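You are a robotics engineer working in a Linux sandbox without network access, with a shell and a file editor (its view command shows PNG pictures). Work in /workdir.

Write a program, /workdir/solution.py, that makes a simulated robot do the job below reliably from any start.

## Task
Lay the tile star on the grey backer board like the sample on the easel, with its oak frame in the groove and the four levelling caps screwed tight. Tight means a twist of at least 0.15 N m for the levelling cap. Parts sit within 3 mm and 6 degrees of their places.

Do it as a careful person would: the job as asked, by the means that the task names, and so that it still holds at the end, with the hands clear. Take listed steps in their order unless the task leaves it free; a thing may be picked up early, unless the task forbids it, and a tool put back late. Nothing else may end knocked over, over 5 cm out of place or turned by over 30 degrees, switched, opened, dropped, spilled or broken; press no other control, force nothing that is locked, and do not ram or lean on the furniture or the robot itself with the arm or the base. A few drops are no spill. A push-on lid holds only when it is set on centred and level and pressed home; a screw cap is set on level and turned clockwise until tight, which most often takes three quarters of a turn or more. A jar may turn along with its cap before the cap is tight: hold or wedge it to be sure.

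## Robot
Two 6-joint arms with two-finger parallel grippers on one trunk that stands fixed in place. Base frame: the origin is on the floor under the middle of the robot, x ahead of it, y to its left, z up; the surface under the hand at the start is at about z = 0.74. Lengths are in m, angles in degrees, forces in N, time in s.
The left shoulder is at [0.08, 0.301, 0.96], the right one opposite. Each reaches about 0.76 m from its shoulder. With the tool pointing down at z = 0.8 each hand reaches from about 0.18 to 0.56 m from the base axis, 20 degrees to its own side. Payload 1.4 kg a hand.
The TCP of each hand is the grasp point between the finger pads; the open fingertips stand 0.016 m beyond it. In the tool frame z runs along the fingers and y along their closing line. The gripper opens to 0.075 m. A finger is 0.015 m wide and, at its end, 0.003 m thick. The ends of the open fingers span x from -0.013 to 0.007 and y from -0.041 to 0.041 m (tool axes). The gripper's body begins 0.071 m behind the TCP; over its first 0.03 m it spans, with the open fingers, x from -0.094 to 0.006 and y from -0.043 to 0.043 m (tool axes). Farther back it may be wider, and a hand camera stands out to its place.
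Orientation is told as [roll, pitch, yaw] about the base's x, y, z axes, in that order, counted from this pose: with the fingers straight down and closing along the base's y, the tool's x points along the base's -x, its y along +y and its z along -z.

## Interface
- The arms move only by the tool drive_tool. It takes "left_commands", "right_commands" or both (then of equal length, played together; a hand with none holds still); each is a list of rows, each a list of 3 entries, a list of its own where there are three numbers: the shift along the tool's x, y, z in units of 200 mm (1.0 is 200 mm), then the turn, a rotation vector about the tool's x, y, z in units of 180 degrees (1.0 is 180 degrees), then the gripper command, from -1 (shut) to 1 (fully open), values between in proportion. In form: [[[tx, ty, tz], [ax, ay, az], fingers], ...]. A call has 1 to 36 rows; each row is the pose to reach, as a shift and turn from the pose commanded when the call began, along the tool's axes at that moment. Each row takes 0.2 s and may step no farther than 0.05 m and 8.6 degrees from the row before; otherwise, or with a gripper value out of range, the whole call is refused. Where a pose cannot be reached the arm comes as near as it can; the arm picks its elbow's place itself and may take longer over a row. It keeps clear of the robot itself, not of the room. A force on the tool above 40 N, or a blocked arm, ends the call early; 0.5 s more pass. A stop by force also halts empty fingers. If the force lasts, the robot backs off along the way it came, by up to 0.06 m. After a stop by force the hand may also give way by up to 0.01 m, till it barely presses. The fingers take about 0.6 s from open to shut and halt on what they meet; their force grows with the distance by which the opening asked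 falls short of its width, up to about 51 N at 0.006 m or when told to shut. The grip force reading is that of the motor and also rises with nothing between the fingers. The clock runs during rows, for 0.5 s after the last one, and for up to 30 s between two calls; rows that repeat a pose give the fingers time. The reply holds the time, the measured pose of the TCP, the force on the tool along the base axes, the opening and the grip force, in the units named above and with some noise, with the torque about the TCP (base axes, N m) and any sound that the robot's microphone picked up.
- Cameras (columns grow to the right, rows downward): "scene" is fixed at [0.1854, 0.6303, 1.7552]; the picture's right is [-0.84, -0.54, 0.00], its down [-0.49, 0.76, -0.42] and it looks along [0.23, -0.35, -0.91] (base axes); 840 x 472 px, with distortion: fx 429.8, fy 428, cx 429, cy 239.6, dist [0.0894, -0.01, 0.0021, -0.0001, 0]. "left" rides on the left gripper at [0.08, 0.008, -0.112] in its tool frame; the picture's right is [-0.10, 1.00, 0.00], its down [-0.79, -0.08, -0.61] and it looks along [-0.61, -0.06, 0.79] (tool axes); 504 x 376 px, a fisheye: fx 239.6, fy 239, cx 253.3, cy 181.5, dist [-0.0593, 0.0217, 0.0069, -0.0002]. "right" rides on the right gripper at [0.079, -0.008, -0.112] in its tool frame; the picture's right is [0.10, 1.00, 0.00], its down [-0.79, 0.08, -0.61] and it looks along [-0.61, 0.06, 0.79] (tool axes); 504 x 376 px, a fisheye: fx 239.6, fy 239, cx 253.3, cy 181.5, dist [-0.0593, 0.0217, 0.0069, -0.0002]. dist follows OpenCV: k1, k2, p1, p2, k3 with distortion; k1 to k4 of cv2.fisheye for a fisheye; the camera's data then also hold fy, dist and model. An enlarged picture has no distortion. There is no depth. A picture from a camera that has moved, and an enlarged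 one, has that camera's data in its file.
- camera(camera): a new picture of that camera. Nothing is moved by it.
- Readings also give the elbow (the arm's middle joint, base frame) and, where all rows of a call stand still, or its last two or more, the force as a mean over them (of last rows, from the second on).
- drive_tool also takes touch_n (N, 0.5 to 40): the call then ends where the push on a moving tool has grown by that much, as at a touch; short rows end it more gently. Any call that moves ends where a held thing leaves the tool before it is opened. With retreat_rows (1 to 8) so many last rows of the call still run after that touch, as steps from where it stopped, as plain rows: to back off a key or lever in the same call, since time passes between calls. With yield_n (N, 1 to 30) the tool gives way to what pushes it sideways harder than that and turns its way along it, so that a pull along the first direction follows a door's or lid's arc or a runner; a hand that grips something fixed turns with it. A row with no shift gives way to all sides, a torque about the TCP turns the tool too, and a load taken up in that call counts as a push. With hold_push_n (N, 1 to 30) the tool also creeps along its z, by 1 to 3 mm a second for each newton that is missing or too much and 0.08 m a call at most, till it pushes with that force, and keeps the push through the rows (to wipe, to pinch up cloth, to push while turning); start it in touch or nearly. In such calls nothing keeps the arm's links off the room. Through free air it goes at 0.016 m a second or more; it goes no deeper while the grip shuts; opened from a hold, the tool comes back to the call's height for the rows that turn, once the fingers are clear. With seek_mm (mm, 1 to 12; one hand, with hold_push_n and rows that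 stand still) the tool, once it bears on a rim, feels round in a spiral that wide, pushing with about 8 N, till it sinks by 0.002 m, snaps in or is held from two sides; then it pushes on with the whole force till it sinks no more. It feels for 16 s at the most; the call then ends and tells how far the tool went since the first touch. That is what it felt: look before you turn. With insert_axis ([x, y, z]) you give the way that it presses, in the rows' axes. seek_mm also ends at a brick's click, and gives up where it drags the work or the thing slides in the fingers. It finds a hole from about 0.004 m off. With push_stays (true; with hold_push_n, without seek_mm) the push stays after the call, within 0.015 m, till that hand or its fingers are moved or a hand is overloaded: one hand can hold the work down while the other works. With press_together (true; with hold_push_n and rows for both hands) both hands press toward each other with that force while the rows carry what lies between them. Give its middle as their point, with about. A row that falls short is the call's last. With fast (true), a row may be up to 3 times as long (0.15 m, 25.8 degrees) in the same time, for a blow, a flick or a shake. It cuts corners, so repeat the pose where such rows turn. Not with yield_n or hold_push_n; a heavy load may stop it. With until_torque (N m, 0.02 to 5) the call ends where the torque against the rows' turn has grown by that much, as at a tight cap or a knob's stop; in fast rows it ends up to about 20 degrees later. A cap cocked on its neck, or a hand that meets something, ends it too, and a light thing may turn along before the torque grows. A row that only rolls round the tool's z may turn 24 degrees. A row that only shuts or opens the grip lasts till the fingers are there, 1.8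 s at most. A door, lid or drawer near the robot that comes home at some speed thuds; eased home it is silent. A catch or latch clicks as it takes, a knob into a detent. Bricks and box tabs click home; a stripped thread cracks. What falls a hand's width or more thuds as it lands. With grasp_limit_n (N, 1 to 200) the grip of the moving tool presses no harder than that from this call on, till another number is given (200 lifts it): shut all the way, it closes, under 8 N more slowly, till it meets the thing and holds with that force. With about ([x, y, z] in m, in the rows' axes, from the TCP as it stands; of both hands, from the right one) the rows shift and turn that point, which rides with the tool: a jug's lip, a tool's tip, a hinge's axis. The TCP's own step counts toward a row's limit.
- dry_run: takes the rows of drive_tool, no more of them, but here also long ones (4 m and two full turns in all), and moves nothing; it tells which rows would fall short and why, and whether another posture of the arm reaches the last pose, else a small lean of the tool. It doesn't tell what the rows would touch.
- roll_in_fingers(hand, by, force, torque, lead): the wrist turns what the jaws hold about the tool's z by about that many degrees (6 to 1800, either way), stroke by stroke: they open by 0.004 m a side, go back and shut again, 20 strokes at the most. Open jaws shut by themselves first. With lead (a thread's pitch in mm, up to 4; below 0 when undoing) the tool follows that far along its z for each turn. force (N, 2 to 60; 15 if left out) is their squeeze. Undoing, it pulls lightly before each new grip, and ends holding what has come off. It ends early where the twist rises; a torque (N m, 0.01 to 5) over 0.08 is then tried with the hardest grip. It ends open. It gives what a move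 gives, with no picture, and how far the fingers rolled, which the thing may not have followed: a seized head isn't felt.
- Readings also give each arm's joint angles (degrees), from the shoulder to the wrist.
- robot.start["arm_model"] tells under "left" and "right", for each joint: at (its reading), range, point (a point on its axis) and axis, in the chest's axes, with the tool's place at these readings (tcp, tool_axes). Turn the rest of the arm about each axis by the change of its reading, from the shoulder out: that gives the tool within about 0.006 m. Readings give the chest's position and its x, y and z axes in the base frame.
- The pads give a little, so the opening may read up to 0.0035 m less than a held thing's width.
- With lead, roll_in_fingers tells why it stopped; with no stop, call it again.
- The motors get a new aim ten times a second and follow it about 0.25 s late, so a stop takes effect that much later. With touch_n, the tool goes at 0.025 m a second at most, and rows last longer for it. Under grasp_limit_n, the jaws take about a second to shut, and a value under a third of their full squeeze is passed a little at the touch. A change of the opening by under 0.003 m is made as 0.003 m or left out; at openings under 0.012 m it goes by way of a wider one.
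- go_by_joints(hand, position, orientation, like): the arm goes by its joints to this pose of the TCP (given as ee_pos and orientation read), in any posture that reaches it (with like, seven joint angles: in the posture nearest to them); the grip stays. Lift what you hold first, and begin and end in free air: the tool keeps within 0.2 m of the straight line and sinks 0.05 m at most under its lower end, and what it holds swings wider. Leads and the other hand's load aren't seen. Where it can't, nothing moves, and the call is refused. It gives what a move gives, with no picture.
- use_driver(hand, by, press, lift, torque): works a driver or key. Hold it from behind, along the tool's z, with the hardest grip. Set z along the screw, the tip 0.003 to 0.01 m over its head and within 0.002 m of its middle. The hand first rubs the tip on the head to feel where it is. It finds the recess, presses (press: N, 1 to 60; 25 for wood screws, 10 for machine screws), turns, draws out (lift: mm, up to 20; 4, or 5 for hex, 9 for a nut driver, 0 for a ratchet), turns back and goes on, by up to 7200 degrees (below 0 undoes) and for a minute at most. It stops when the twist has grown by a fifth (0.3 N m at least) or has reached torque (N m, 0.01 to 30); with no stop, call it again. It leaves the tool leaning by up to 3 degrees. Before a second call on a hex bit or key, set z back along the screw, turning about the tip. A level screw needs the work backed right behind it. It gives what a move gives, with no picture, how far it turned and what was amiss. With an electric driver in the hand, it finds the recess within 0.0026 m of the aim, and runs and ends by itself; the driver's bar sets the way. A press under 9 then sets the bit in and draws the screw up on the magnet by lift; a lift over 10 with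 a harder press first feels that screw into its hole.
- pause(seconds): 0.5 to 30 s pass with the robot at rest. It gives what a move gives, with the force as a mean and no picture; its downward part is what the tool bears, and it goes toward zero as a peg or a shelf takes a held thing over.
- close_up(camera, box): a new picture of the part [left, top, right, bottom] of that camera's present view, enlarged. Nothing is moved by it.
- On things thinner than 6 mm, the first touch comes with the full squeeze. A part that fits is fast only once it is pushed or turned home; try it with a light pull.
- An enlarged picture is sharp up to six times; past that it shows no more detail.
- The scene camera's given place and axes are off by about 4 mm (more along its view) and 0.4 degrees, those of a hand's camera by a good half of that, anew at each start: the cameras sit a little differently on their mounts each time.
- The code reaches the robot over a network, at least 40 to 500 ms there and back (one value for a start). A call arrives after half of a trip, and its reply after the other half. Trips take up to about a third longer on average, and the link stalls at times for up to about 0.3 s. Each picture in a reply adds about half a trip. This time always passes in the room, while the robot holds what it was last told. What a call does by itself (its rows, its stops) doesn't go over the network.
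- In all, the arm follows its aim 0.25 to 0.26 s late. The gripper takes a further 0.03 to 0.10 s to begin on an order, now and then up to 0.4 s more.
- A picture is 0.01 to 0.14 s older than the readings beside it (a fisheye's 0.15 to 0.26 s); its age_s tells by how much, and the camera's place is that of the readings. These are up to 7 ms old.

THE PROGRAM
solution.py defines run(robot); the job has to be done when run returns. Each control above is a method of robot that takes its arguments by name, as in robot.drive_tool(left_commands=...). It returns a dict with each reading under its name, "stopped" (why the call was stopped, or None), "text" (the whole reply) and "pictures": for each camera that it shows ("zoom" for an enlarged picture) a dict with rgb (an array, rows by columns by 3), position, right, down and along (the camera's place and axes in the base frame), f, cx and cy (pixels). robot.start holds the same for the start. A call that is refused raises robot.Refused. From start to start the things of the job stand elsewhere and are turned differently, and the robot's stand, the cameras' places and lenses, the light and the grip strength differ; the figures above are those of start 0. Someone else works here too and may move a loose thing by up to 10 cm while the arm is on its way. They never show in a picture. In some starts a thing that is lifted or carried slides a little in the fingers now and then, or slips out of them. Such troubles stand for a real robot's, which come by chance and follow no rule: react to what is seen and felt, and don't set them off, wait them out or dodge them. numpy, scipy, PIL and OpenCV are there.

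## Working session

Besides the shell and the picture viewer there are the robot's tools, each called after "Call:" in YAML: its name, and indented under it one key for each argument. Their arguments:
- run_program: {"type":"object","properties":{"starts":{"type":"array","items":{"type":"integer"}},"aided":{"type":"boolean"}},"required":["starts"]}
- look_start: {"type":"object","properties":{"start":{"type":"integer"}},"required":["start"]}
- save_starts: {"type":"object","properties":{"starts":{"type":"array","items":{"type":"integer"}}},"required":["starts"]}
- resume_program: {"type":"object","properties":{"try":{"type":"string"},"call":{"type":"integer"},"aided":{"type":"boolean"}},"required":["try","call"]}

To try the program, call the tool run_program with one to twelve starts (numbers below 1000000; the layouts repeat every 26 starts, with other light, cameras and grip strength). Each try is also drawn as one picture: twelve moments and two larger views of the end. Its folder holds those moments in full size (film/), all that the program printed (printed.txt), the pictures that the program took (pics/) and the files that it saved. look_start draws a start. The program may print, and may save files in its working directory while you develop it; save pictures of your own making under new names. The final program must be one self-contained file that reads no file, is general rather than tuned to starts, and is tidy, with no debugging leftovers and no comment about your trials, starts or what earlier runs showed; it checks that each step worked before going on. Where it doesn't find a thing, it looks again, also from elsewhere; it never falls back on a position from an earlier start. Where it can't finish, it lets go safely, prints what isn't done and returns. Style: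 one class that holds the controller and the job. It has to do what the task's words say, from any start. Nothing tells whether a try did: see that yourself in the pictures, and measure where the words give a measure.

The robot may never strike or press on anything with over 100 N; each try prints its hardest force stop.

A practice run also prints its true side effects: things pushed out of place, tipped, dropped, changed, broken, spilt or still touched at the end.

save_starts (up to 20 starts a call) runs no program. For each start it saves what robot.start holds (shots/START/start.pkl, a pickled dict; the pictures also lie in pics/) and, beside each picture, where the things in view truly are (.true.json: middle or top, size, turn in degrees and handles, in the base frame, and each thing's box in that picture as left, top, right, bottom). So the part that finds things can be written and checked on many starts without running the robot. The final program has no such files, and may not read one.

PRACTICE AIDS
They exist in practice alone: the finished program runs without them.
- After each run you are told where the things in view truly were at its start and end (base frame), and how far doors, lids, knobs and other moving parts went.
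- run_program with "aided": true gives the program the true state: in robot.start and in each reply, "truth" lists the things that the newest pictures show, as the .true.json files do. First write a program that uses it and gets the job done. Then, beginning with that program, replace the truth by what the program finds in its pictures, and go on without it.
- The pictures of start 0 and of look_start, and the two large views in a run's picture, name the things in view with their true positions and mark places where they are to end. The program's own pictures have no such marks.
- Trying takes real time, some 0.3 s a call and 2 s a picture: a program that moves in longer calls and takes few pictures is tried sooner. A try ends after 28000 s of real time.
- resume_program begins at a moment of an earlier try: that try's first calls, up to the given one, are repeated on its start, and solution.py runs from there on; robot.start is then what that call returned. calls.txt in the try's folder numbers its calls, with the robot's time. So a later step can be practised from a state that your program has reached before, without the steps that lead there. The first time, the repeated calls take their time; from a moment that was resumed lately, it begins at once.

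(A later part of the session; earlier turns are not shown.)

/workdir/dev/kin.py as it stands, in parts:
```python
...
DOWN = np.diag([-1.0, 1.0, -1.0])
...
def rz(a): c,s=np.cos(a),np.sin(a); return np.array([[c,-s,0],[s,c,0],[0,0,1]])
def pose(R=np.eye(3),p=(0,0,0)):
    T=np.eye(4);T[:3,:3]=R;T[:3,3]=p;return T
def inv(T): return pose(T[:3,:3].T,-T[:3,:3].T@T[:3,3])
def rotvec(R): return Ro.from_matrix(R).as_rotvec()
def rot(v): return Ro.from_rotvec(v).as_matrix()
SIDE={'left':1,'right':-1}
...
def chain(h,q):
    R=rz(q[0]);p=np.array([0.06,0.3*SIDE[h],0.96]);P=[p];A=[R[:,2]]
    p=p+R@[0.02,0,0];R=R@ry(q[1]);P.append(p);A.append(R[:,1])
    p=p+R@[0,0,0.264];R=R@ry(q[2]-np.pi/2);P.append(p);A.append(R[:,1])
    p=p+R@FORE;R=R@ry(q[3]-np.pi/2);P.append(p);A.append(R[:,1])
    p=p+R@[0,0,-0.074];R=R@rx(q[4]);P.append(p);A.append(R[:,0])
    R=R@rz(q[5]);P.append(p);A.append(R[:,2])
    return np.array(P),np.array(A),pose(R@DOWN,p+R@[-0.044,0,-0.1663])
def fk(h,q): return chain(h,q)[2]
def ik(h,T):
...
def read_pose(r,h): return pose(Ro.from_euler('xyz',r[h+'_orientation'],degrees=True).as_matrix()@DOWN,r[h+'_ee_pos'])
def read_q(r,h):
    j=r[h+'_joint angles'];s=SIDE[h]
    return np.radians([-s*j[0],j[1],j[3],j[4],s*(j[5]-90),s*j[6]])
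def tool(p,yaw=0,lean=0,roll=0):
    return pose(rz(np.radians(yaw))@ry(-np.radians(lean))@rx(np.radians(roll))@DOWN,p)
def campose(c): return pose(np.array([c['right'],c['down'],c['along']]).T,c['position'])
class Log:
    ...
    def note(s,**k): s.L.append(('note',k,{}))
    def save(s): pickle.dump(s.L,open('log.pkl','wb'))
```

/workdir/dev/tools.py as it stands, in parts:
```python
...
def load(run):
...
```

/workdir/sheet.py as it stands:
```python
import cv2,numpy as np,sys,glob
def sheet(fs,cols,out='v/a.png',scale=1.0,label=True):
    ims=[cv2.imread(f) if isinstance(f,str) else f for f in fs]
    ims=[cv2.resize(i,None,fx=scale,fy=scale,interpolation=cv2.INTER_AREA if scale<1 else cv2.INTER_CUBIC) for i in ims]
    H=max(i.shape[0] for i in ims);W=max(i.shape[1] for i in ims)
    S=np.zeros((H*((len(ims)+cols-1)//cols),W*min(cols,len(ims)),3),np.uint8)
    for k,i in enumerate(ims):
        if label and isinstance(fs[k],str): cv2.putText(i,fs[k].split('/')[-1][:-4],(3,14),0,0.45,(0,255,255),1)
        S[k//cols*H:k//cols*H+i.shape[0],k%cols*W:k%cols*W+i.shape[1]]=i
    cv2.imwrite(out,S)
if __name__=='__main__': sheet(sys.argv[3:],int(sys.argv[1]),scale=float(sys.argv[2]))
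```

View /workdir/v/a.png

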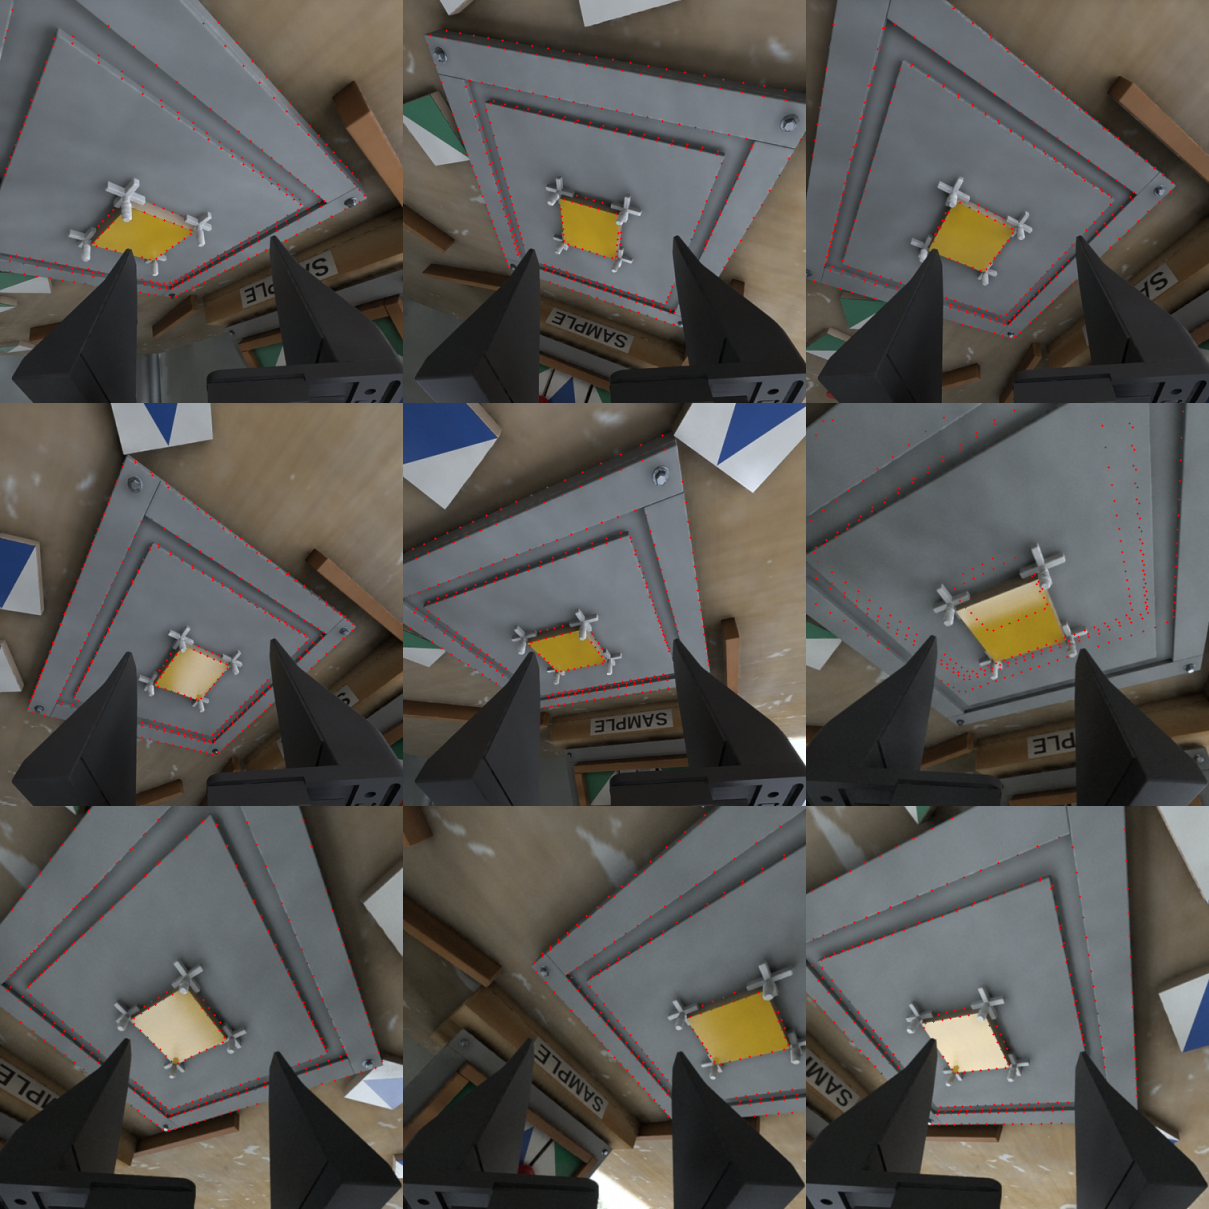

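```bash
cd /workdir; cat > ba2.py <<'EOF'
from dev.tools import *
from scipy.optimize import least_squares
V=pickle.load(open('v/V2.pkl','rb'))
def dT(x): return pose(rot(x[:3]),x[3:6])
def lg(T): return np.r_[rotvec(T[:3,:3]),T[:3,3]]
def grav(h,q):
    P,A,T=chain(h,q)
    ms=[(1,(P[1]+P[2])/2,1.5),(2,(P[2]+P[3])/2,1.0),(3,(P[3]+P[4])/2,0.45),(4,P[4],0.4),(5,(T@[-.04,0,-.09,1])[:3],0.6)]
    return np.array([sum(np.cross(c-P[j],[0,0,-9.81*m])@A[j] for k,c,m in ms if k>=j) for j in range(6)])
for h in SIDE:
    W=[v for v in V if v['h']==h and v['s']>7.5]
    M=np.mean([inv(v['tcp'])@v['C'] for v in W],0);M[:3,:3]=Ro.from_matrix(M[:3,:3]).as_matrix()
    for v in W:
        v['q']=ik(h,v['C']@inv(M))
        if v['q'] is None: v['q']=ik(h,v['tcp'])
        v['q']=ik(h,v['tcp']);v['e']=ik(h,v['cmd'])-v['q'];v['g']=grav(h,v['q'])
    B0=pose(rz(0.03),[0.509,-0.003,0.756])
    def res(x,use):
        r=[]
        for v in W:
            q=v['q']+x[:6]+use[0]*x[18:24]*v['g']+use[1]*x[24:30]*np.tanh(v['g']/0.05)+use[2]*x[30:36]*np.tanh(v['e']/0.002)+use[3]*x[36:42]*(v['q']-np.mean([w['q'] for w in W],0))
            T=fk(h,q)@dT(x[6:12]);E=lg(inv(T)@B0@dT(x[12:18])@inv(v['T'])@inv(M))
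            r.append(np.r_[E[:3]/0.003,E[3:]/0.0006])
        return np.r_[np.ravel(r),x[:6]/0.05,x[6:9]/0.005,x[9:12]/0.003,x[12:14]/0.002,x[14]/0.1,x[15:17]/0.01,x[17]/0.002,x[18:24]/0.03,x[24:36]/0.02,x[36:42]/0.03]
    for use in [(0,0,0,0),(1,0,0,0),(1,1,0,0),(1,0,1,0),(1,0,0,1),(1,1,1,1)]:
        r=least_squares(res,np.zeros(42),args=(use,),x_scale=.01,loss='soft_l1',f_scale=2)
        E=r.fun[:6*len(W)].reshape(-1,6)*([np.degrees(.003)]*3+[.6]*3)
        x=r.x
        print(h,use,'rms',E.std(0).round(2),'off',np.degrees(x[:6]).round(2),'mount',np.degrees(x[6:9]).round(2),(x[9:12]*1e3).round(1),'B',(x[15:18]*1e3).round(1))
        for k in range(4):
            if use[k] and (sum(use)==4 or k>0 or sum(use)==1): print('     ',k,np.degrees(x[18+6*k:24+6*k]).round(2))
    print(np.array([v['g'] for v in W]).mean(0),np.array([v['g'] for v in W]).std(0))
EOF
time python3 ba2.py
```

```text
left (0, 0, 0, 0) rms [0.35 0.51 0.14 2.02 1.77 2.91] off [-0.95  0.47 -0.01  2.98  1.24 -2.58] mount [-0.31 -0.21  0.02] [ 4.2  1.  -2.6] B [-8.7  8.9 -1.8]
left (1, 0, 0, 0) rms [0.32 0.48 0.14 1.93 1.79 2.92] off [-0.98 -1.44  0.59  3.36  1.25 -2.57] mount [-0.35 -0.17  0.02] [ 4.2  1.1 -1.3] B [-10.5  10.2   1.2]
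      0 [ 0.    0.11 -0.07  0.59  0.77  0.36]
left (1, 1, 0, 0) rms [0.31 0.48 0.14 1.91 1.77 2.93] off [-0.99 -1.29  0.6   2.66  1.25 -2.53] mount [-0.36 -0.17  0.02] [ 4.2  1.1 -1.2] B [-10.7  10.3   1. ]
      1 [ 0.   -0.2   0.1   0.73  0.08  0.37]
left (1, 0, 1, 0) rms [0.31 0.48 0.12 1.71 1.88 2.89] off [-0.96 -1.19  0.5   3.54  1.23 -2.66] mount [-0.31 -0.15  0.02] [ 4.7  1.  -2. ] B [-10.3  10.    1.2]
      2 [-0.1  -0.02 -0.03 -0.12 -0.01 -0.03]
left (1, 0, 0, 1) rms [0.31 0.44 0.15 1.62 1.64 2.88] off [-1.01 -0.47  1.68  2.14  1.38 -2.47] mount [-0.3  -0.16  0.02] [ 3.9  0.8 -3. ] B [-8.2  8.6 -0.6]
      3 [-1.03  0.1   0.48  1.77 -0.5   0.1 ]
left (1, 1, 1, 1) rms [0.28 0.44 0.13 1.51 1.76 2.87] off [-0.99 -0.55  2.05  2.05  1.34 -2.54] mount [-0.27 -0.13  0.02] [ 4.4  0.8 -3.1] B [-9.   9.2 -0.4]
      0 [ 0.    0.1  -0.5   2.22 -0.34  0.03]
      1 [ 0.   -0.09  0.31  0.2   0.14  0.29]
      2 [-0.07 -0.03 -0.04 -0.13  0.01 -0.02]
      3 [-0.73  0.01  0.24  1.6  -0.12  0.09]
[ 0.     11.0709  5.0924  0.4504  0.0085 -0.0017] [0.     1.2469 0.1756 0.2027 0.0613 0.0055]
right (0, 0, 0, 0) rms [0.11 0.07 0.15 0.9  0.92 0.46] off [-1.78  0.28  0.18  4.33  0.22  1.26] mount [-0.09 -0.   -0.02] [-0.1  0.9  0.7] B [-3.   2.   0.2]
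right (1, 0, 0, 0) rms [0.07 0.08 0.14 0.88 0.87 0.42] off [-1.78 -0.57  0.21  4.44  0.25  1.29] mount [-0.07 -0.   -0.02] [-0.2  0.8  2.3] B [-3.4  1.8  1.1]
      0 [-0.    0.05 -0.    0.55  0.31  0.41]
right (1, 1, 0, 0) rms [0.07 0.07 0.14 0.84 0.83 0.44] off [-1.76 -0.56  0.34  3.53  0.22  1.23] mount [-0.04 -0.01 -0.02] [-0.2  0.6  2.2] B [-3.5  1.7  0.9]
      1 [ 0.   -0.09  0.05  1.01  0.09  0.33]
right (1, 0, 1, 0) rms [0.07 0.07 0.1  0.66 0.63 0.33] off [-1.76  0.12  0.4   4.43  0.18  1.36] mount [-0.1   0.02 -0.02] [0.1 0.7 0.5] B [-1.9  2.6  0.8]
      2 [-0.14 -0.05  0.01 -0.04 -0.01 -0.06]
right (1, 0, 0, 1) rms [0.07 0.07 0.11 0.75 0.77 0.46] off [-1.77  0.72 -0.35  4.    0.28  1.28] mount [-0.04 -0.03 -0.02] [-0.6  0.4  1.1] B [-1.   3.2 -0. ]
      3 [-0.85  0.09  0.07  0.66 -0.4   0.01]
right (1, 1, 1, 1) rms [0.08 0.06 0.09 0.53 0.57 0.39] off [-1.74  0.31 -0.08  3.77  0.19  1.3 ] mount [-0.08  0.02 -0.02] [-0.2  0.6  0.2] B [-0.1  3.7  0.1]
      0 [ 0.    0.07 -0.21  0.94 -0.39  0.05]
      1 [-0.    0.05 -0.01  0.55  0.09  0.45]
      2 [-0.12 -0.06  0.   -0.03  0.   -0.07]
      3 [-0.58  0.08  0.4   0.58 -0.17  0.11]
[ 0.     10.5337  5.0136  0.5019  0.001   0.0015] [0.     0.9087 0.2078 0.192  0.061  0.007 ]
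real	0m39.826s
user	0m57.966s
sys	0m0.104s
```

```bash
cd /workdir; export OMP_NUM_THREADS=1; python3 - <<'EOF'
s=open('ba2.py').read()
a=s.index("    for use in [")
s=s[:a]+'''    use=(1,0,1,0)
    r=least_squares(res,np.zeros(42),args=(use,),x_scale=.01,loss='cauchy',f_scale=2)
    E=r.fun[:6*len(W)].reshape(-1,6);W=[w for w,e in zip(W,E) if np.abs(e).max()<6]
    for use in [(0,0,0,0),(0,0,1,0),(1,0,1,0)]:
        r=least_squares(res,np.zeros(42),args=(use,),x_scale=.01,loss='soft_l1',f_scale=2);x=r.x
        E=r.fun[:6*len(W)].reshape(-1,6)*([np.degrees(.003)]*3+[.6]*3)
        print(h,len(W),use,'rms',E.std(0).round(2),'off',np.degrees(x[:6]).round(2),'mount',np.degrees(x[6:9]).round(2),(x[9:12]*1e3).round(1),'B',(x[15:18]*1e3).round(1),np.degrees(x[18:24]).round(2),np.degrees(x[30:36]).round(2))
    import matplotlib;matplotlib.use('Agg');import matplotlib.pyplot as plt
    if h=='left': fig,ax=plt.subplots(4,6,figsize=(16,9))
    D=np.array([np.degrees(ik(h,B0@dT(x[12:18])@inv(v['T'])@inv(M)@inv(dT(x[6:12])))-v['q']) for v in W])
    k=0 if h=='left' else 2
    for j in range(6):
        ax[k,j].plot([np.degrees(v['e'][j]) for v in W],D[:,j],'o');ax[k+1,j].plot([np.degrees(v['q'][j]) for v in W],D[:,j],'ro')
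plt.tight_layout();plt.savefig('v/a.png',dpi=80)
'''
open('ba3.py','w').write(s)
EOF
python3 ba3.py
```

```text
left 16 (0, 0, 0, 0) rms [0.11 0.07 0.14 0.76 0.62 0.45] off [-0.94  0.34  0.24  2.72  1.25 -2.59] mount [-0.29 -0.2   0.02] [ 4.   1.2 -2.6] B [-8.5  8.9 -1.6] [0. 0. 0. 0. 0. 0.] [0. 0. 0. 0. 0. 0.]
left 16 (0, 0, 1, 0) rms [0.11 0.08 0.11 0.53 0.49 0.38] off [-0.9   0.66 -0.23  2.83  1.17 -2.74] mount [-0.3  -0.18  0.02] [ 4.6  1.2 -3.1] B [-7.7  8.3 -1.7] [-0.  0.  0.  0.  0. -0.] [-0.11 -0.03 -0.01 -0.08  0.01 -0.06]
left 16 (1, 0, 1, 0) rms [0.09 0.05 0.11 0.49 0.49 0.33] off [-0.93 -0.54 -0.29  3.01  1.21 -2.73] mount [-0.32 -0.16  0.02] [ 4.4  1.2 -1.9] B [-8.8  9.1 -0.3] [0.   0.06 0.06 0.28 0.5  0.33] [-0.09 -0.03  0.01 -0.06  0.01 -0.06]Traceback (most recent call last):
  File "/workdir/ba3.py", line 32, in <module>
    import matplotlib;matplotlib.use('Agg');import matplotlib.pyplot as plt
    ^^^^^^^^^^^^^^^^^
ModuleNotFoundError: No module named 'matplotlib'
```

```bash
cd /workdir; cat > dev/plot.py <<'EOF'
import cv2,numpy as np
def plot(series,title='',W=260,H=200,line=False):
    im=np.full((H,W,3),255,np.uint8)
    X=np.concatenate([np.asarray(s[0],float) for s in series]);Y=np.concatenate([np.asarray(s[1],float) for s in series])
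    x0,x1,y0,y1=X.min(),X.max()+1e-9,Y.min(),Y.max()+1e-9
    cols=[(200,0,0),(0,0,220),(0,150,0),(0,150,200),(200,0,200),(0,0,0)]
    P=lambda x,y:(int(40+(x-x0)/(x1-x0)*(W-50)),int(H-20-(y-y0)/(y1-y0)*(H-40)))
    if y0<0<y1: cv2.line(im,P(x0,0),P(x1,0),(200,200,200))
    if x0<0<x1: cv2.line(im,P(0,y0),P(0,y1),(200,200,200))
    for k,s in enumerate(series):
        pts=[P(x,y) for x,y in zip(s[0],s[1])]
        for p in pts: cv2.circle(im,p,2,cols[k%6],-1)
        if line: cv2.polylines(im,[np.array(pts)],False,cols[k%6])
    for t,p in [(title,(45,12)),(f'{y1:.3g}',(0,24)),(f'{y0:.3g}',(0,H-20)),(f'{x0:.3g}',(35,H-4)),(f'{x1:.3g}',(W-45,H-4))]: cv2.putText(im,t,p,0,0.4,(0,0,0))
    cv2.rectangle(im,(0,0),(W-1,H-1),(150,150,150))
    return im
EOF
python3 - <<'EOF'
s=open('ba3.py').read()
s=s[:s.index("    import matplotlib")]+'''    D=np.array([np.degrees(ik(h,B0@dT(x[12:18])@inv(v['T'])@inv(M)@inv(dT(x[6:12])))-v['q']) for v in W])
    ims+=[plot([([np.degrees(v['e'][j]) for v in W],D[:,j])],f'{h} j{j} vs e') for j in range(6)]+[plot([([np.degrees(v['q'][j]) for v in W],D[:,j])],f'{h} j{j} vs q') for j in range(6)]
sheet(ims,6)
'''
open('ba3.py','w').write('from dev.plot import plot\nims=[]\n'+s)
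EOF
OMP_NUM_THREADS=1 python3 ba3.py | tail -3
```

```text
right 17 (0, 0, 0, 0) rms [0.11 0.07 0.15 0.9  0.92 0.46] off [-1.78  0.28  0.18  4.33  0.22  1.26] mount [-0.09 -0.   -0.02] [-0.1  0.9  0.7] B [-3.   2.   0.2] [0. 0. 0. 0. 0. 0.] [0. 0. 0. 0. 0. 0.]
right 17 (0, 0, 1, 0) rms [0.1  0.09 0.1  0.67 0.65 0.34] off [-1.75  0.78 -0.42  4.35  0.18  1.35] mount [-0.09  0.01 -0.02] [ 0.   0.7 -0.5] B [-1.7  2.7  0.1] [ 0. -0.  0. -0. -0.  0.] [-0.15 -0.04  0.01 -0.07 -0.02 -0.07]
right 17 (1, 0, 1, 0) rms [0.07 0.07 0.1  0.66 0.63 0.33] off [-1.76  0.12  0.4   4.43  0.18  1.36] mount [-0.1   0.02 -0.02] [0.1 0.7 0.5] B [-1.9  2.6  0.8] [-0.    0.04 -0.18  0.55  0.6   0.24] [-0.14 -0.05  0.01 -0.04 -0.01 -0.06]
```

View /workdir/v/a.png

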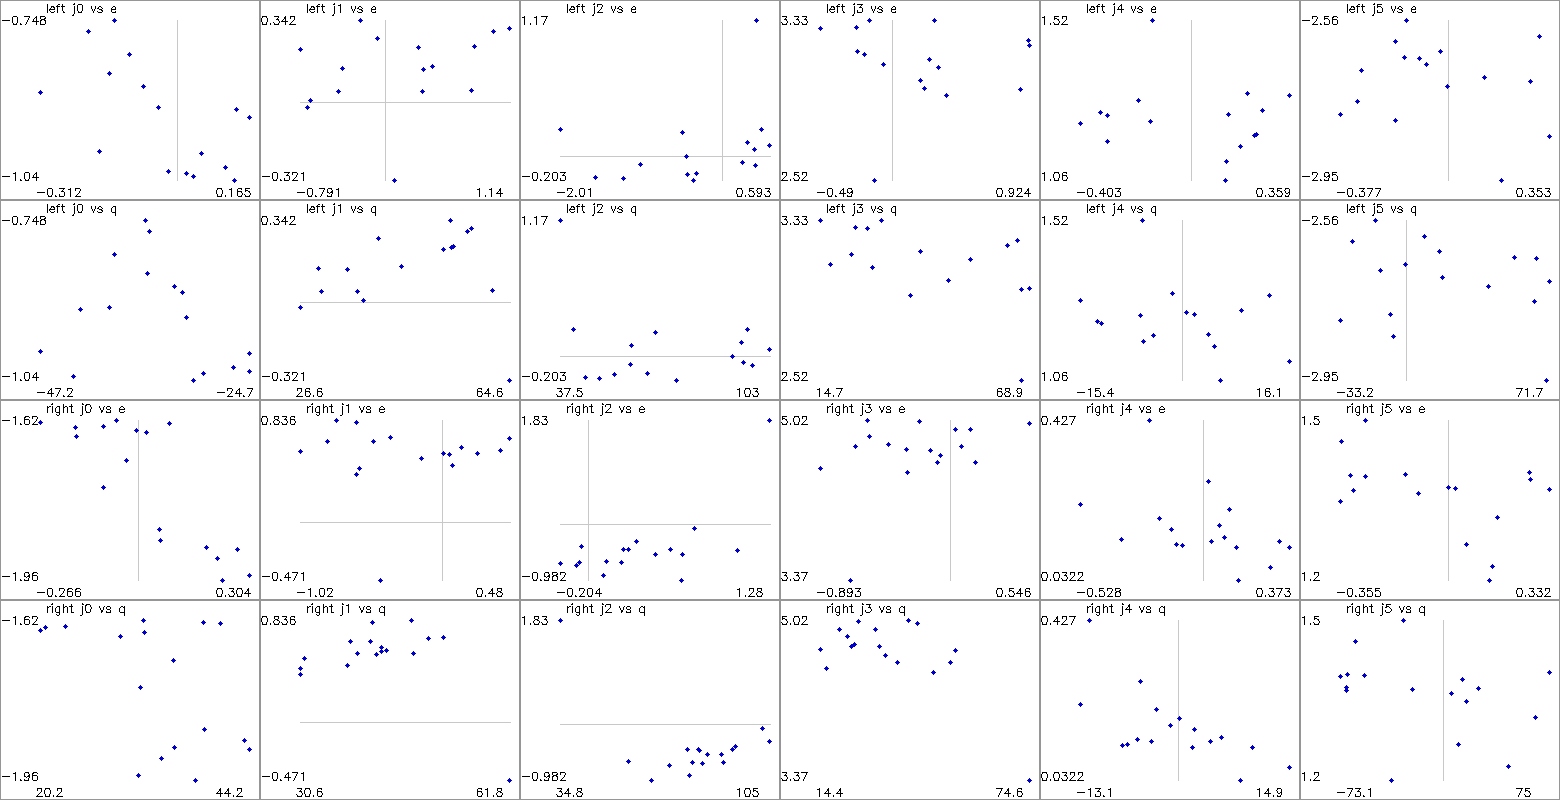

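```bash
cd /workdir; cat > dev/ecommon.py <<'EOF'
def run(robot):
    rb=Log(robot)
    try: main(rb)
    finally: rb.save()
cmd={}
def gj(rb,h,T):
    r=rb.go_by_joints(hand=h,position=T[:3,3].tolist(),orientation=Ro.from_matrix(T[:3,:3]@DOWN).as_euler('xyz',degrees=True).tolist())
    cmd[h]=T; rb.note(h=h,cmd=T);return r
def go(rb,h,T,hold=1,g=1,tag='',**kw):
    q0=ik(h,cmd[h]);q1=ik(h,T)
    n=1
    while True:
        Ts=[fk(h,q0+(q1-q0)*i/n) for i in range(n+1)]
        if all(np.linalg.norm(a[:3,3]-b[:3,3])<0.04 and np.linalg.norm(rotvec(a[:3,:3].T@b[:3,:3]))<np.radians(8) for a,b in zip(Ts,Ts[1:])): break
        n+=1
    Ts=Ts[1:]+[T]*hold
    rows=[[(D[:3,3]/0.2).tolist(),(rotvec(D[:3,:3])/np.pi).tolist(),g] for D in [inv(cmd[h])@t for t in Ts]]
    r=rb.drive_tool(**{h+'_commands':rows},**kw)
    cmd[h]=T;rb.note(h=h,cmd=T,tag=tag)
    return r
def show(r,h,t=''):
    print(t,r['stopped'],r[h+'_ee_pos'],r[h+'_orientation'],'F',r[h+'_contact_force'],r.get(h+'_mean force'),'M',r[h+'_moment'],r[h+'_opening'],r[h+'_grasp_force'],r['time'])
    x=[l for l in r['text'].split('\n') if not l.startswith(('left_','right_','chest','time','left joints','right joints'))]
    if x: print('    ',x)
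def px(cam,p):
    X=(inv(campose(cam))@np.r_[p,1])[:3];return np.array([X[0]/X[2]*cam['f']+cam['cx'],X[1]/X[2]*cam['f']+cam['cy']])
EOF
cat > dev/e2.py <<'EOF'
def main(rb):
    home={h:tool([0.28,0.42*SIDE[h],0.96]) for h in SIDE}
    for h in SIDE: gj(rb,h,home[h])
    h='left'
    sc=rb.start['pictures']['scene']
    for yaw,g in((0,1),(-90,1),(-90,-1)):
        r=go(rb,h,tool([0.42,0.42,0.83],yaw),g=g,hold=3)
        u=px(sc,[0.42,0.42,0.90]);rb.close_up(camera='scene',box=[int(u[0]-130),int(u[1]-80),int(u[0]+130),int(u[1]+80)])
    for g in(1,0,-1):
        go(rb,h,tool([0.42,0.42,0.83],-90),g=g,hold=3);rb.close_up(camera=h,box=[150,110,356,300])
    for k,T in enumerate([tool([0.52,0.08,0.83],-25,20),tool([0.62,0.38,0.83],0,33)]):
        go(rb,h,tool([0.45,0.25,0.88],-25,20),g=-1)
        go(rb,h,T,g=-1);q=ik(h,T)
        st=np.radians([0.1,0.2,-0.3,0.15,0.1,0.1])
        for i in list(range(1,9))+list(range(7,-9,-1))+list(range(-7,5)):
            go(rb,h,fk(h,q+st*i),hold=0,g=-1,tag=f'hy{k}')
        for s in(0.5,1,3,10): show(rb.pause(seconds=s),h,'pause')
    T=tool([0.58,0.33,0.79],0,28);show(go(rb,h,T,g=-1),h,'above')
    show(go(rb,h,tool([0.58,0.33,0.73],0,28),g=-1,touch_n=3,hold=0),h,'touch')
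    z=[[0,0,0],[0,0,0],-1]
    show(rb.drive_tool(left_commands=[z]*3),h,'still')
    for i in range(4): show(rb.drive_tool(left_commands=[[[0.02*np.sin(.49)/2,0,0.02*np.cos(.49)/2],[0,0,0],-1]]*3),h,'2mm down')
    show(rb.drive_tool(left_commands=[[[-0.2*np.sin(.49),0,-0.2*np.cos(.49)],[0,0,0],-1]]*3),h,'40 up')
    show(rb.drive_tool(left_commands=[z]*20,hold_push_n=5),h,'push5')
    show(rb.drive_tool(left_commands=[z]*3),h,'still')
    show(rb.drive_tool(left_commands=[[[-0.2*np.sin(.49),0,-0.2*np.cos(.49)],[0,0,0],-1]]*3),h,'40 up')
    show(gj(rb,h,T),h,'gj')
    show(gj(rb,h,tool([0.58,0.33,0.792],0,28)),h,'gj')
    go(rb,h,tool([0.53,0.08,0.92],-15,25),g=1)
    rb.close_up(camera=h,box=[130,60,375,265])
    show(rb.pause(seconds=.5),h)
EOF
cat dev/kin.py dev/ecommon.py dev/e2.py > solution.py; echo '    print("\n"*1500)' >> solution.py
```

```text
(no output)
```

Call:
run_program:
  starts: [11]

```text
start 11: the program ran to its end; ended at 159 s after 114 calls; force stops 0; side effects: none; picture: runs/006_start11/film.png
truly, at the start (base frame, m): blue and white tile middle [0.396, 0.045, 0.745], turned 141.0 degrees; green and white tile middle [0.403, -0.113, 0.745], turned -86.0 degrees; oak frame strip middle [0.593, 0.279, 0.752], turned -80.0 degrees; blue and white tile middle [0.392, 0.278, 0.745], turned -107.0 degrees; green and white tile middle [0.424, -0.422, 0.745], turned 167.0 degrees; oak frame strip middle [0.529, -0.313, 0.752], turned -84.0 degrees; blue and white tile middle [0.637, 0.453, 0.745], turned -26.0 degrees; green and white tile middle [0.64, -0.202, 0.745], turned -107.0 degrees; oak frame strip middle [0.765, 0.184, 0.752], turned 6.0 degrees; blue and white tile middle [0.469, 0.364, 0.745], turned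 94.0 degrees; green and white tile middle [0.727, -0.247, 0.745], turned 21.0 degrees; oak frame strip middle [0.636, -0.369, 0.752], turned 106.0 degrees; levelling cap middle [0.446, 0.132, 0.751], turned 97.0 degrees; levelling cap middle [0.425, -0.245, 0.751], turned 175.0 degrees; levelling cap middle [0.499, 0.233, 0.751], turned -127.0 degrees; levelling cap middle [0.38, -0.301, 0.751], turned -73.0 degrees
truly, at the end (base frame, m): blue and white tile middle [0.396, 0.045, 0.745], turned 141.0 degrees; green and white tile middle [0.403, -0.113, 0.745], turned -86.0 degrees; oak frame strip middle [0.593, 0.279, 0.752], turned -80.0 degrees; blue and white tile middle [0.392, 0.278, 0.745], turned -107.0 degrees; green and white tile middle [0.424, -0.422, 0.745], turned 167.0 degrees; oak frame strip middle [0.529, -0.313, 0.752], turned -84.0 degrees; blue and white tile middle [0.637, 0.453, 0.745], turned -26.0 degrees; green and white tile middle [0.64, -0.202, 0.745], turned -107.0 degrees; oak frame strip middle [0.765, 0.184, 0.752], turned 6.0 degrees; blue and white tile middle [0.469, 0.364, 0.745], turned 94.0 degrees; green and white tile middle [0.727, -0.247, 0.745], turned 21.0 degrees; oak frame strip middle [0.636, -0.369, 0.752], turned 106.0 degrees; levelling cap middle [0.446, 0.132, 0.751], turned 97.0 degrees; levelling cap middle [0.425, -0.245, 0.751], turned 175.0 degrees; levelling cap middle [0.499, 0.233, 0.751], turned -127.0 degrees; levelling cap middle [0.38, -0.301, 0.751], turned -73.0 degrees
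 [0.5811, 0.3313, 0.7806] [-0.3, -28.1, 0.1] F [-1.0, 1.5, 2.4] [-1.01, -0.08, 1.47] M [0.02, 0.03, -0.03] 0.0 44.4 143.5
40 up None [0.5779, 0.3311, 0.8106] [-0.4, -27.3, 0.1] F [-0.9, 0.4, -0.2] [-0.08, 0.6, -1.84] M [0.0, -0.01, -0.01] 0.0 44.2 144.9
push5 None [0.6087, 0.3316, 0.7622] [-0.3, -27.8, 0.1] F [-7.1, 0.1, 0.9] [-8.28, -0.17, 1.2] M [-0.03, 0.0, 0.0] 0.0 44.2 149.6
still None [0.6089, 0.3312, 0.7626] [-0.3, -27.9, 0.1] F [-2.5, -0.1, -0.3] [-2.24, 0.3, 0.42] M [-0.02, 0.01, 0.0] 0.0 44.9 150.9
40 up None [0.6076, 0.3307, 0.7947] [-0.3, -27.4, 0.1] F [0.3, 0.4, -1.8] [1.62, 0.48, -2.24] M [0.0, -0.01, -0.03] 0.0 44.2 152.3
gj None [0.5792, 0.33, 0.7867] [-0.3, -27.5, 0.2] F [6.6, 1.5, -1.8] None M [-0.06, 0.09, -0.01] 0.0 44.3 153.4
gj None [0.5799, 0.329, 0.7889] [-0.3, -27.7, 0.1] F [-3.9, 0.6, 0.2] None M [-0.02, -0.09, -0.06] 0.0 44.4 154.4
 None [0.5292, 0.08, 0.915] [-0.1, -24.7, -15.3] F [1.6, 0.4, -0.1] [0.85, -0.34, -0.38] M [-0.04, 0.0, -0.03] 0.0749 0.1 158.6
```

```bash
cd /workdir; d=$(ls -d runs/*/ | tail -1); echo $d; grep . $d/printed.txt; python3 sheet.py 3 0.75 $d/pics/*zoom.png; cat > hy.py <<'EOF'
from dev.tools import *
from dev.plot import plot
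L=load(sys.argv[1]);ims=[]
for tag in('hy0','hy1'):
    U=[];Q=[];F=[]
    for n,a,r in L:
        if n=='drive_tool':last=r
        if n=='note' and a.get('tag')==tag: U.append(ik('left',a['cmd']));Q.append(read_q(last,'left'));F.append(ik('left',read_pose(last,'left')))
    U,Q,F=np.degrees(U),np.degrees(Q),np.degrees(F)
    ims+=[plot([(U[:,j]-U[:,j].mean(),Q[:,j]-U[:,j].mean()),(U[:,j]-U[:,j].mean(),F[:,j]-U[:,j].mean())],f'j{j} {U[:,j].mean():.0f}',line=True,H=260) for j in range(6)]
sheet(ims,6,'v/b.png')
EOF
python3 hy.py 006
```

```text
runs/006_start11/
pause None [0.5227, 0.0815, 0.8312] [0.3, -20.2, -24.7] F [-2.0, 1.1, -0.8] [-2.08, 0.85, -0.12] M [-0.03, -0.01, 0.0] 0.0 44.6 60.2
pause None [0.5227, 0.0815, 0.8312] [0.3, -20.2, -24.7] F [-2.3, 0.4, -0.4] [-2.24, 0.72, -0.08] M [0.0, 0.02, 0.01] 0.0 44.8 61.9
pause None [0.5228, 0.0816, 0.8312] [0.3, -20.2, -24.7] F [-1.3, 1.0, -0.3] [-2.16, 0.71, -0.16] M [-0.01, -0.02, 0.0] 0.0 44.5 65.7
pause None [0.5231, 0.0817, 0.8312] [0.3, -20.2, -24.7] F [-1.9, 0.6, 1.1] [-1.88, 0.64, -0.1] M [-0.06, -0.05, -0.02] 0.0 44.0 76.5
pause None [0.6217, 0.3847, 0.8286] [0.2, -33.0, 0.6] F [1.8, -0.1, 0.9] [0.83, 0.11, 0.14] M [0.0, 0.0, -0.03] 0.0 44.2 117.4
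pause None [0.6216, 0.3848, 0.8285] [0.2, -32.9, 0.6] F [0.9, 0.3, 0.2] [0.97, 0.16, 0.29] M [-0.01, 0.0, -0.01] 0.0 44.5 119.2
pause None [0.6215, 0.3848, 0.8284] [0.2, -32.9, 0.6] F [0.9, -0.2, 0.6] [0.94, 0.04, 0.38] M [-0.02, 0.04, -0.04] 0.0 44.2 122.9
pause None [0.6213, 0.3849, 0.8282] [0.2, -32.9, 0.7] F [0.6, 0.5, 0.5] [0.7, 0.01, 0.26] M [-0.03, 0.03, -0.03] 0.0 44.0 133.7
above None [0.5792, 0.3307, 0.7864] [-0.3, -27.5, 0.1] F [1.2, 0.7, -0.3] None M [-0.03, -0.06, -0.01] 0.0 44.6 135.1
touch stopped in row 1 (left hand): the force on the tool changed by as much as was asked; the commanded pose now lies on the row's line, as far along as the tool got [0.5805, 0.3318, 0.7848] [-0.3, -28.0, 0.2] F [-0.2, 0.3, 0.3] None M [0.02, 0.02, 0.04] 0.0 44.4 136.5
     ["stopped in row 1 (left hand): the force on the tool changed by as much as was asked; the commanded pose now lies on the row's line, as far along as the tool got"]
still None [0.5804, 0.3318, 0.7848] [-0.3, -28.0, 0.2] F [-1.1, 0.6, -0.2] [0.01, 0.01, 0.2] M [-0.02, 0.02, 0.01] 0.0 44.5 137.9
2mm down None [0.5804, 0.332, 0.7846] [-0.3, -28.0, 0.2] F [-1.4, 0.3, -0.3] [-2.06, -0.42, 0.79] M [-0.02, 0.04, 0.05] 0.0 44.4 139.3
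2mm down None [0.5815, 0.3317, 0.7839] [-0.3, -28.2, 0.1] F [-0.2, -0.2, 0.7] [1.03, 0.24, 0.49] M [-0.01, 0.06, -0.05] 0.0 44.3 140.6
2mm down None [0.5808, 0.3315, 0.781] [-0.3, -28.0, 0.1] F [0.1, -0.1, 0.7] [-0.54, -0.02, 1.21] M [0.0, 0.06, -0.02] 0.0 44.5 142.2
2mm down None [0.5811, 0.3313, 0.7806] [-0.3, -28.1, 0.1] F [-1.0, 1.5, 2.4] [-1.01, -0.08, 1.47] M [0.02, 0.03, -0.03] 0.0 44.4 143.5
40 up None [0.5779, 0.3311, 0.8106] [-0.4, -27.3, 0.1] F [-0.9, 0.4, -0.2] [-0.08, 0.6, -1.84] M [0.0, -0.01, -0.01] 0.0 44.2 144.9
push5 None [0.6087, 0.3316, 0.7622] [-0.3, -27.8, 0.1] F [-7.1, 0.1, 0.9] [-8.28, -0.17, 1.2] M [-0.03, 0.0, 0.0] 0.0 44.2 149.6
still None [0.6089, 0.3312, 0.7626] [-0.3, -27.9, 0.1] F [-2.5, -0.1, -0.3] [-2.24, 0.3, 0.42] M [-0.02, 0.01, 0.0] 0.0 44.9 150.9
40 up None [0.6076, 0.3307, 0.7947] [-0.3, -27.4, 0.1] F [0.3, 0.4, -1.8] [1.62, 0.48, -2.24] M [0.0, -0.01, -0.03] 0.0 44.2 152.3
gj None [0.5792, 0.33, 0.7867] [-0.3, -27.5, 0.2] F [6.6, 1.5, -1.8] None M [-0.06, 0.09, -0.01] 0.0 44.3 153.4
gj None [0.5799, 0.329, 0.7889] [-0.3, -27.7, 0.1] F [-3.9, 0.6, 0.2] None M [-0.02, -0.09, -0.06] 0.0 44.4 154.4
 None [0.5292, 0.08, 0.915] [-0.1, -24.7, -15.3] F [1.6, 0.4, -0.1] [0.85, -0.34, -0.38] M [-0.04, 0.0, -0.03] 0.0749 0.1 158.6
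```

View /workdir/v/a.png

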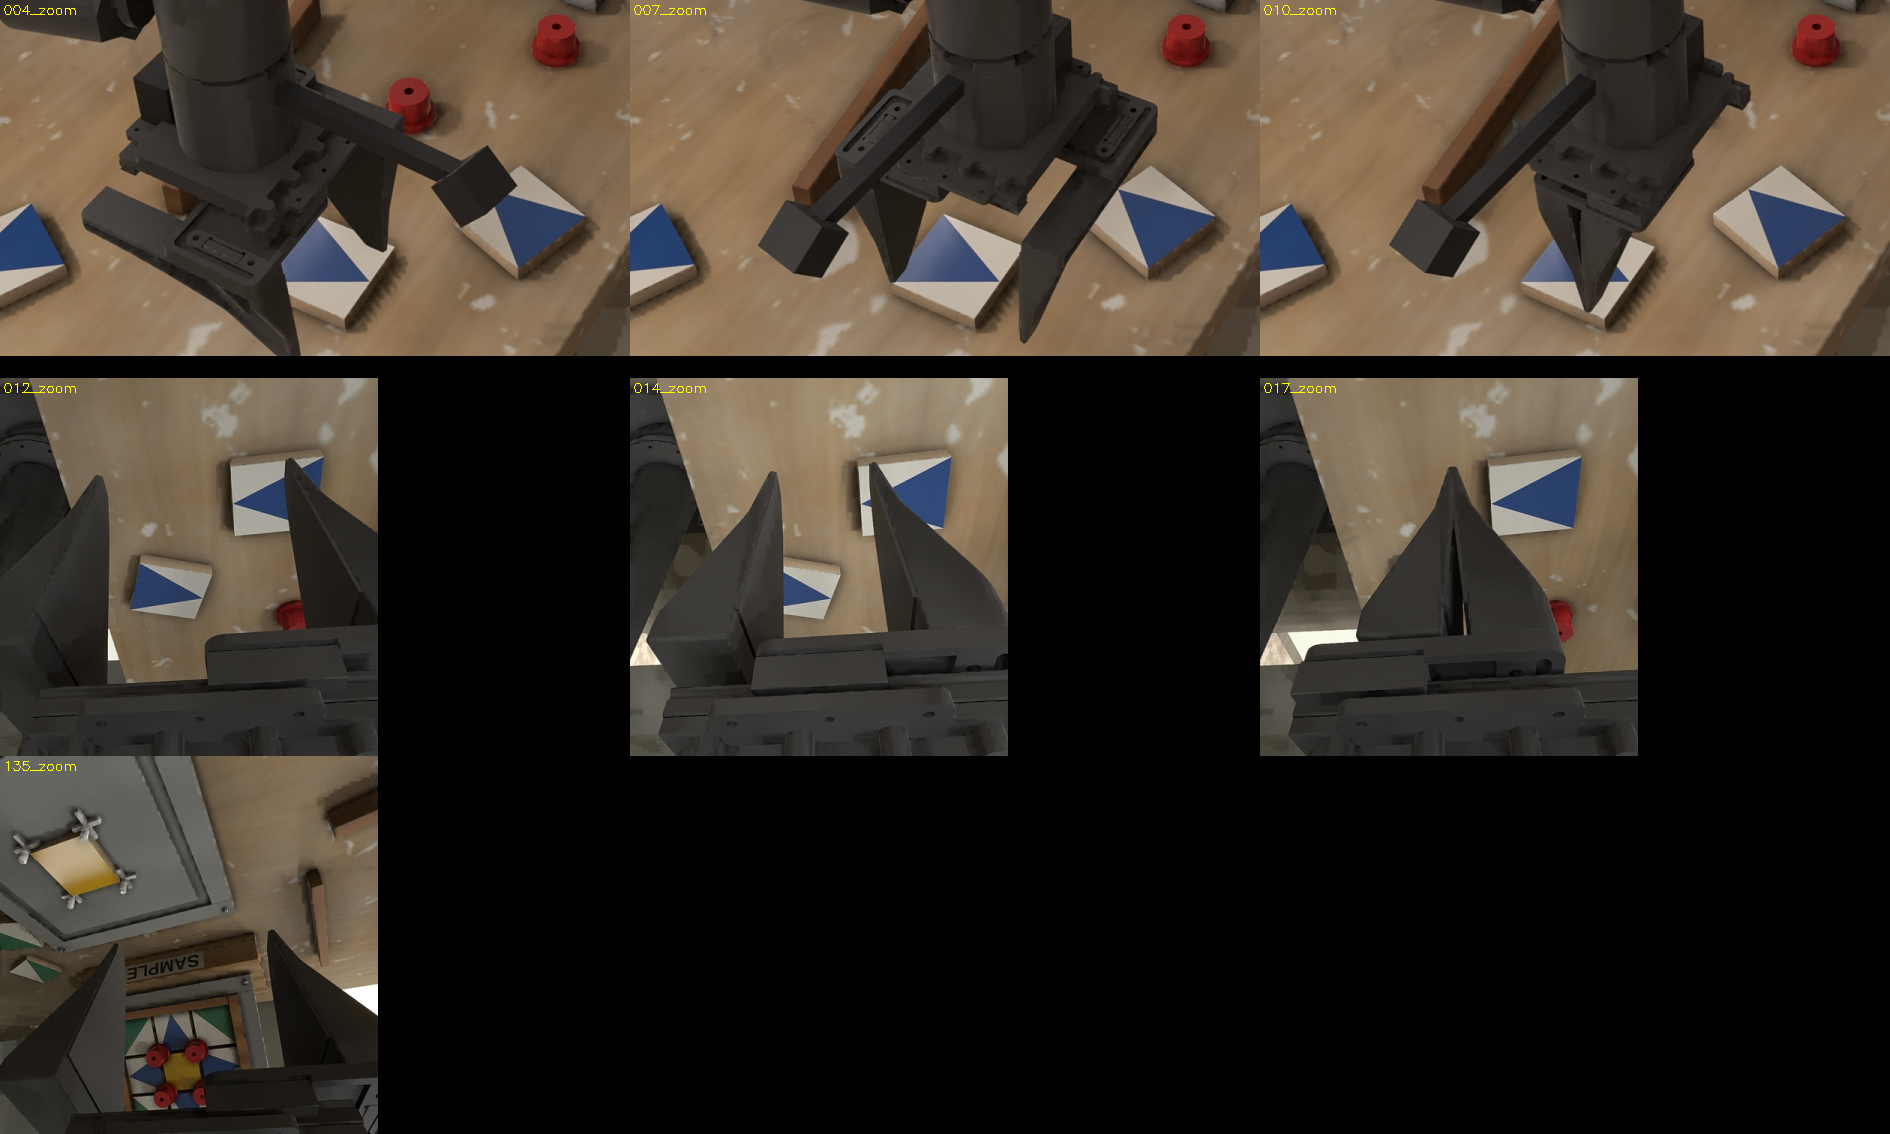

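View /workdir/v/b.png

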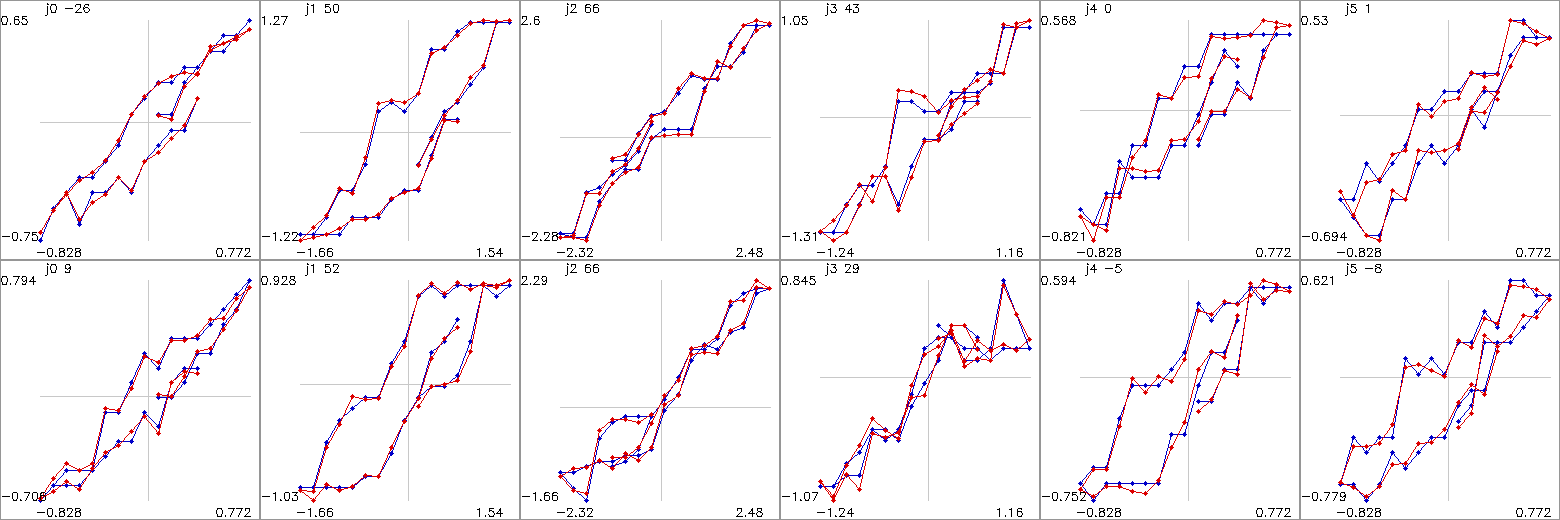

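```bash
cd /workdir; cat > dev/e3.py <<'EOF'
def main(rb):
    home={h:tool([0.28,0.42*SIDE[h],0.96]) for h in SIDE}
    for h in SIDE: gj(rb,h,home[h])
    h='left'
    T=tool([0.52,0.08,0.83],-25,20)
    go(rb,h,tool([0.45,0.25,0.88],-25,20));go(rb,h,T)
    S=lambda *v:pose(p=v)
    for i in range(14): go(rb,h,T,hold=0,tag='zero')
    for i in range(14): go(rb,h,S(0,0,1e-5*(i%2))@T,hold=0,tag='1e-5')
    for i in range(14): go(rb,h,S(0,0,3e-4*(i%2))@T,hold=0,tag='3e-4')
    for i in range(14): go(rb,h,S(0,0,1e-3*(i%2))@T,hold=0,tag='1e-3')
    for i in range(14): go(rb,h,S(0,0,1e-3*(i%2))@T,hold=3,tag='1e-3h')
    for i in range(20): go(rb,h,S(0,0,1e-2*(i%2))@T,hold=0,tag='1e-2')
    for i in range(20): gj(rb,h,S(0,0,1e-2*(i%2))@T);rb.note(h=h,cmd=cmd[h],tag='gj')
    for i in range(14): gj(rb,h,T);rb.note(h=h,cmd=cmd[h],tag='gj0')
    for i in range(30): go(rb,h,S(3e-4*i,0,0)@T,hold=0,tag='ramp')
    for i in range(30): gj(rb,h,S(3e-4*(30-i),0,0)@T);rb.note(h=h,cmd=cmd[h],tag='gjramp')
EOF
cat dev/kin.py dev/ecommon.py dev/e3.py > solution.py; cat > hy.py <<'EOF'
from dev.tools import *
from dev.plot import plot
L=load(sys.argv[1]);ims=[];D={}
for n,a,r in L:
    if n in('drive_tool','go_by_joints'):last=r
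    if n=='note' and a.get('tag'): D.setdefault(a['tag'],[]).append((a['cmd'],read_pose(last,'left'),last['time']))
for tag,v in D.items():
    P=np.array([b[:3,3]-v[0][0][:3,3] for a,b,t in v])*1e3;R=np.degrees([rotvec(b[:3,:3]@a[:3,:3].T) for a,b,t in v]);t=np.arange(len(v))
    ims+=[plot([(t,P[:,j]) for j in range(3)],tag+f' {(v[-1][2]-v[0][2])/len(v):.1f}s',line=True,W=330,H=220),plot([(t,R[:,j]) for j in range(3)],tag+' rot',line=True,H=220,W=330)]
sheet(ims,4,'v/b.png')
EOF
```

```text
(no output)
```

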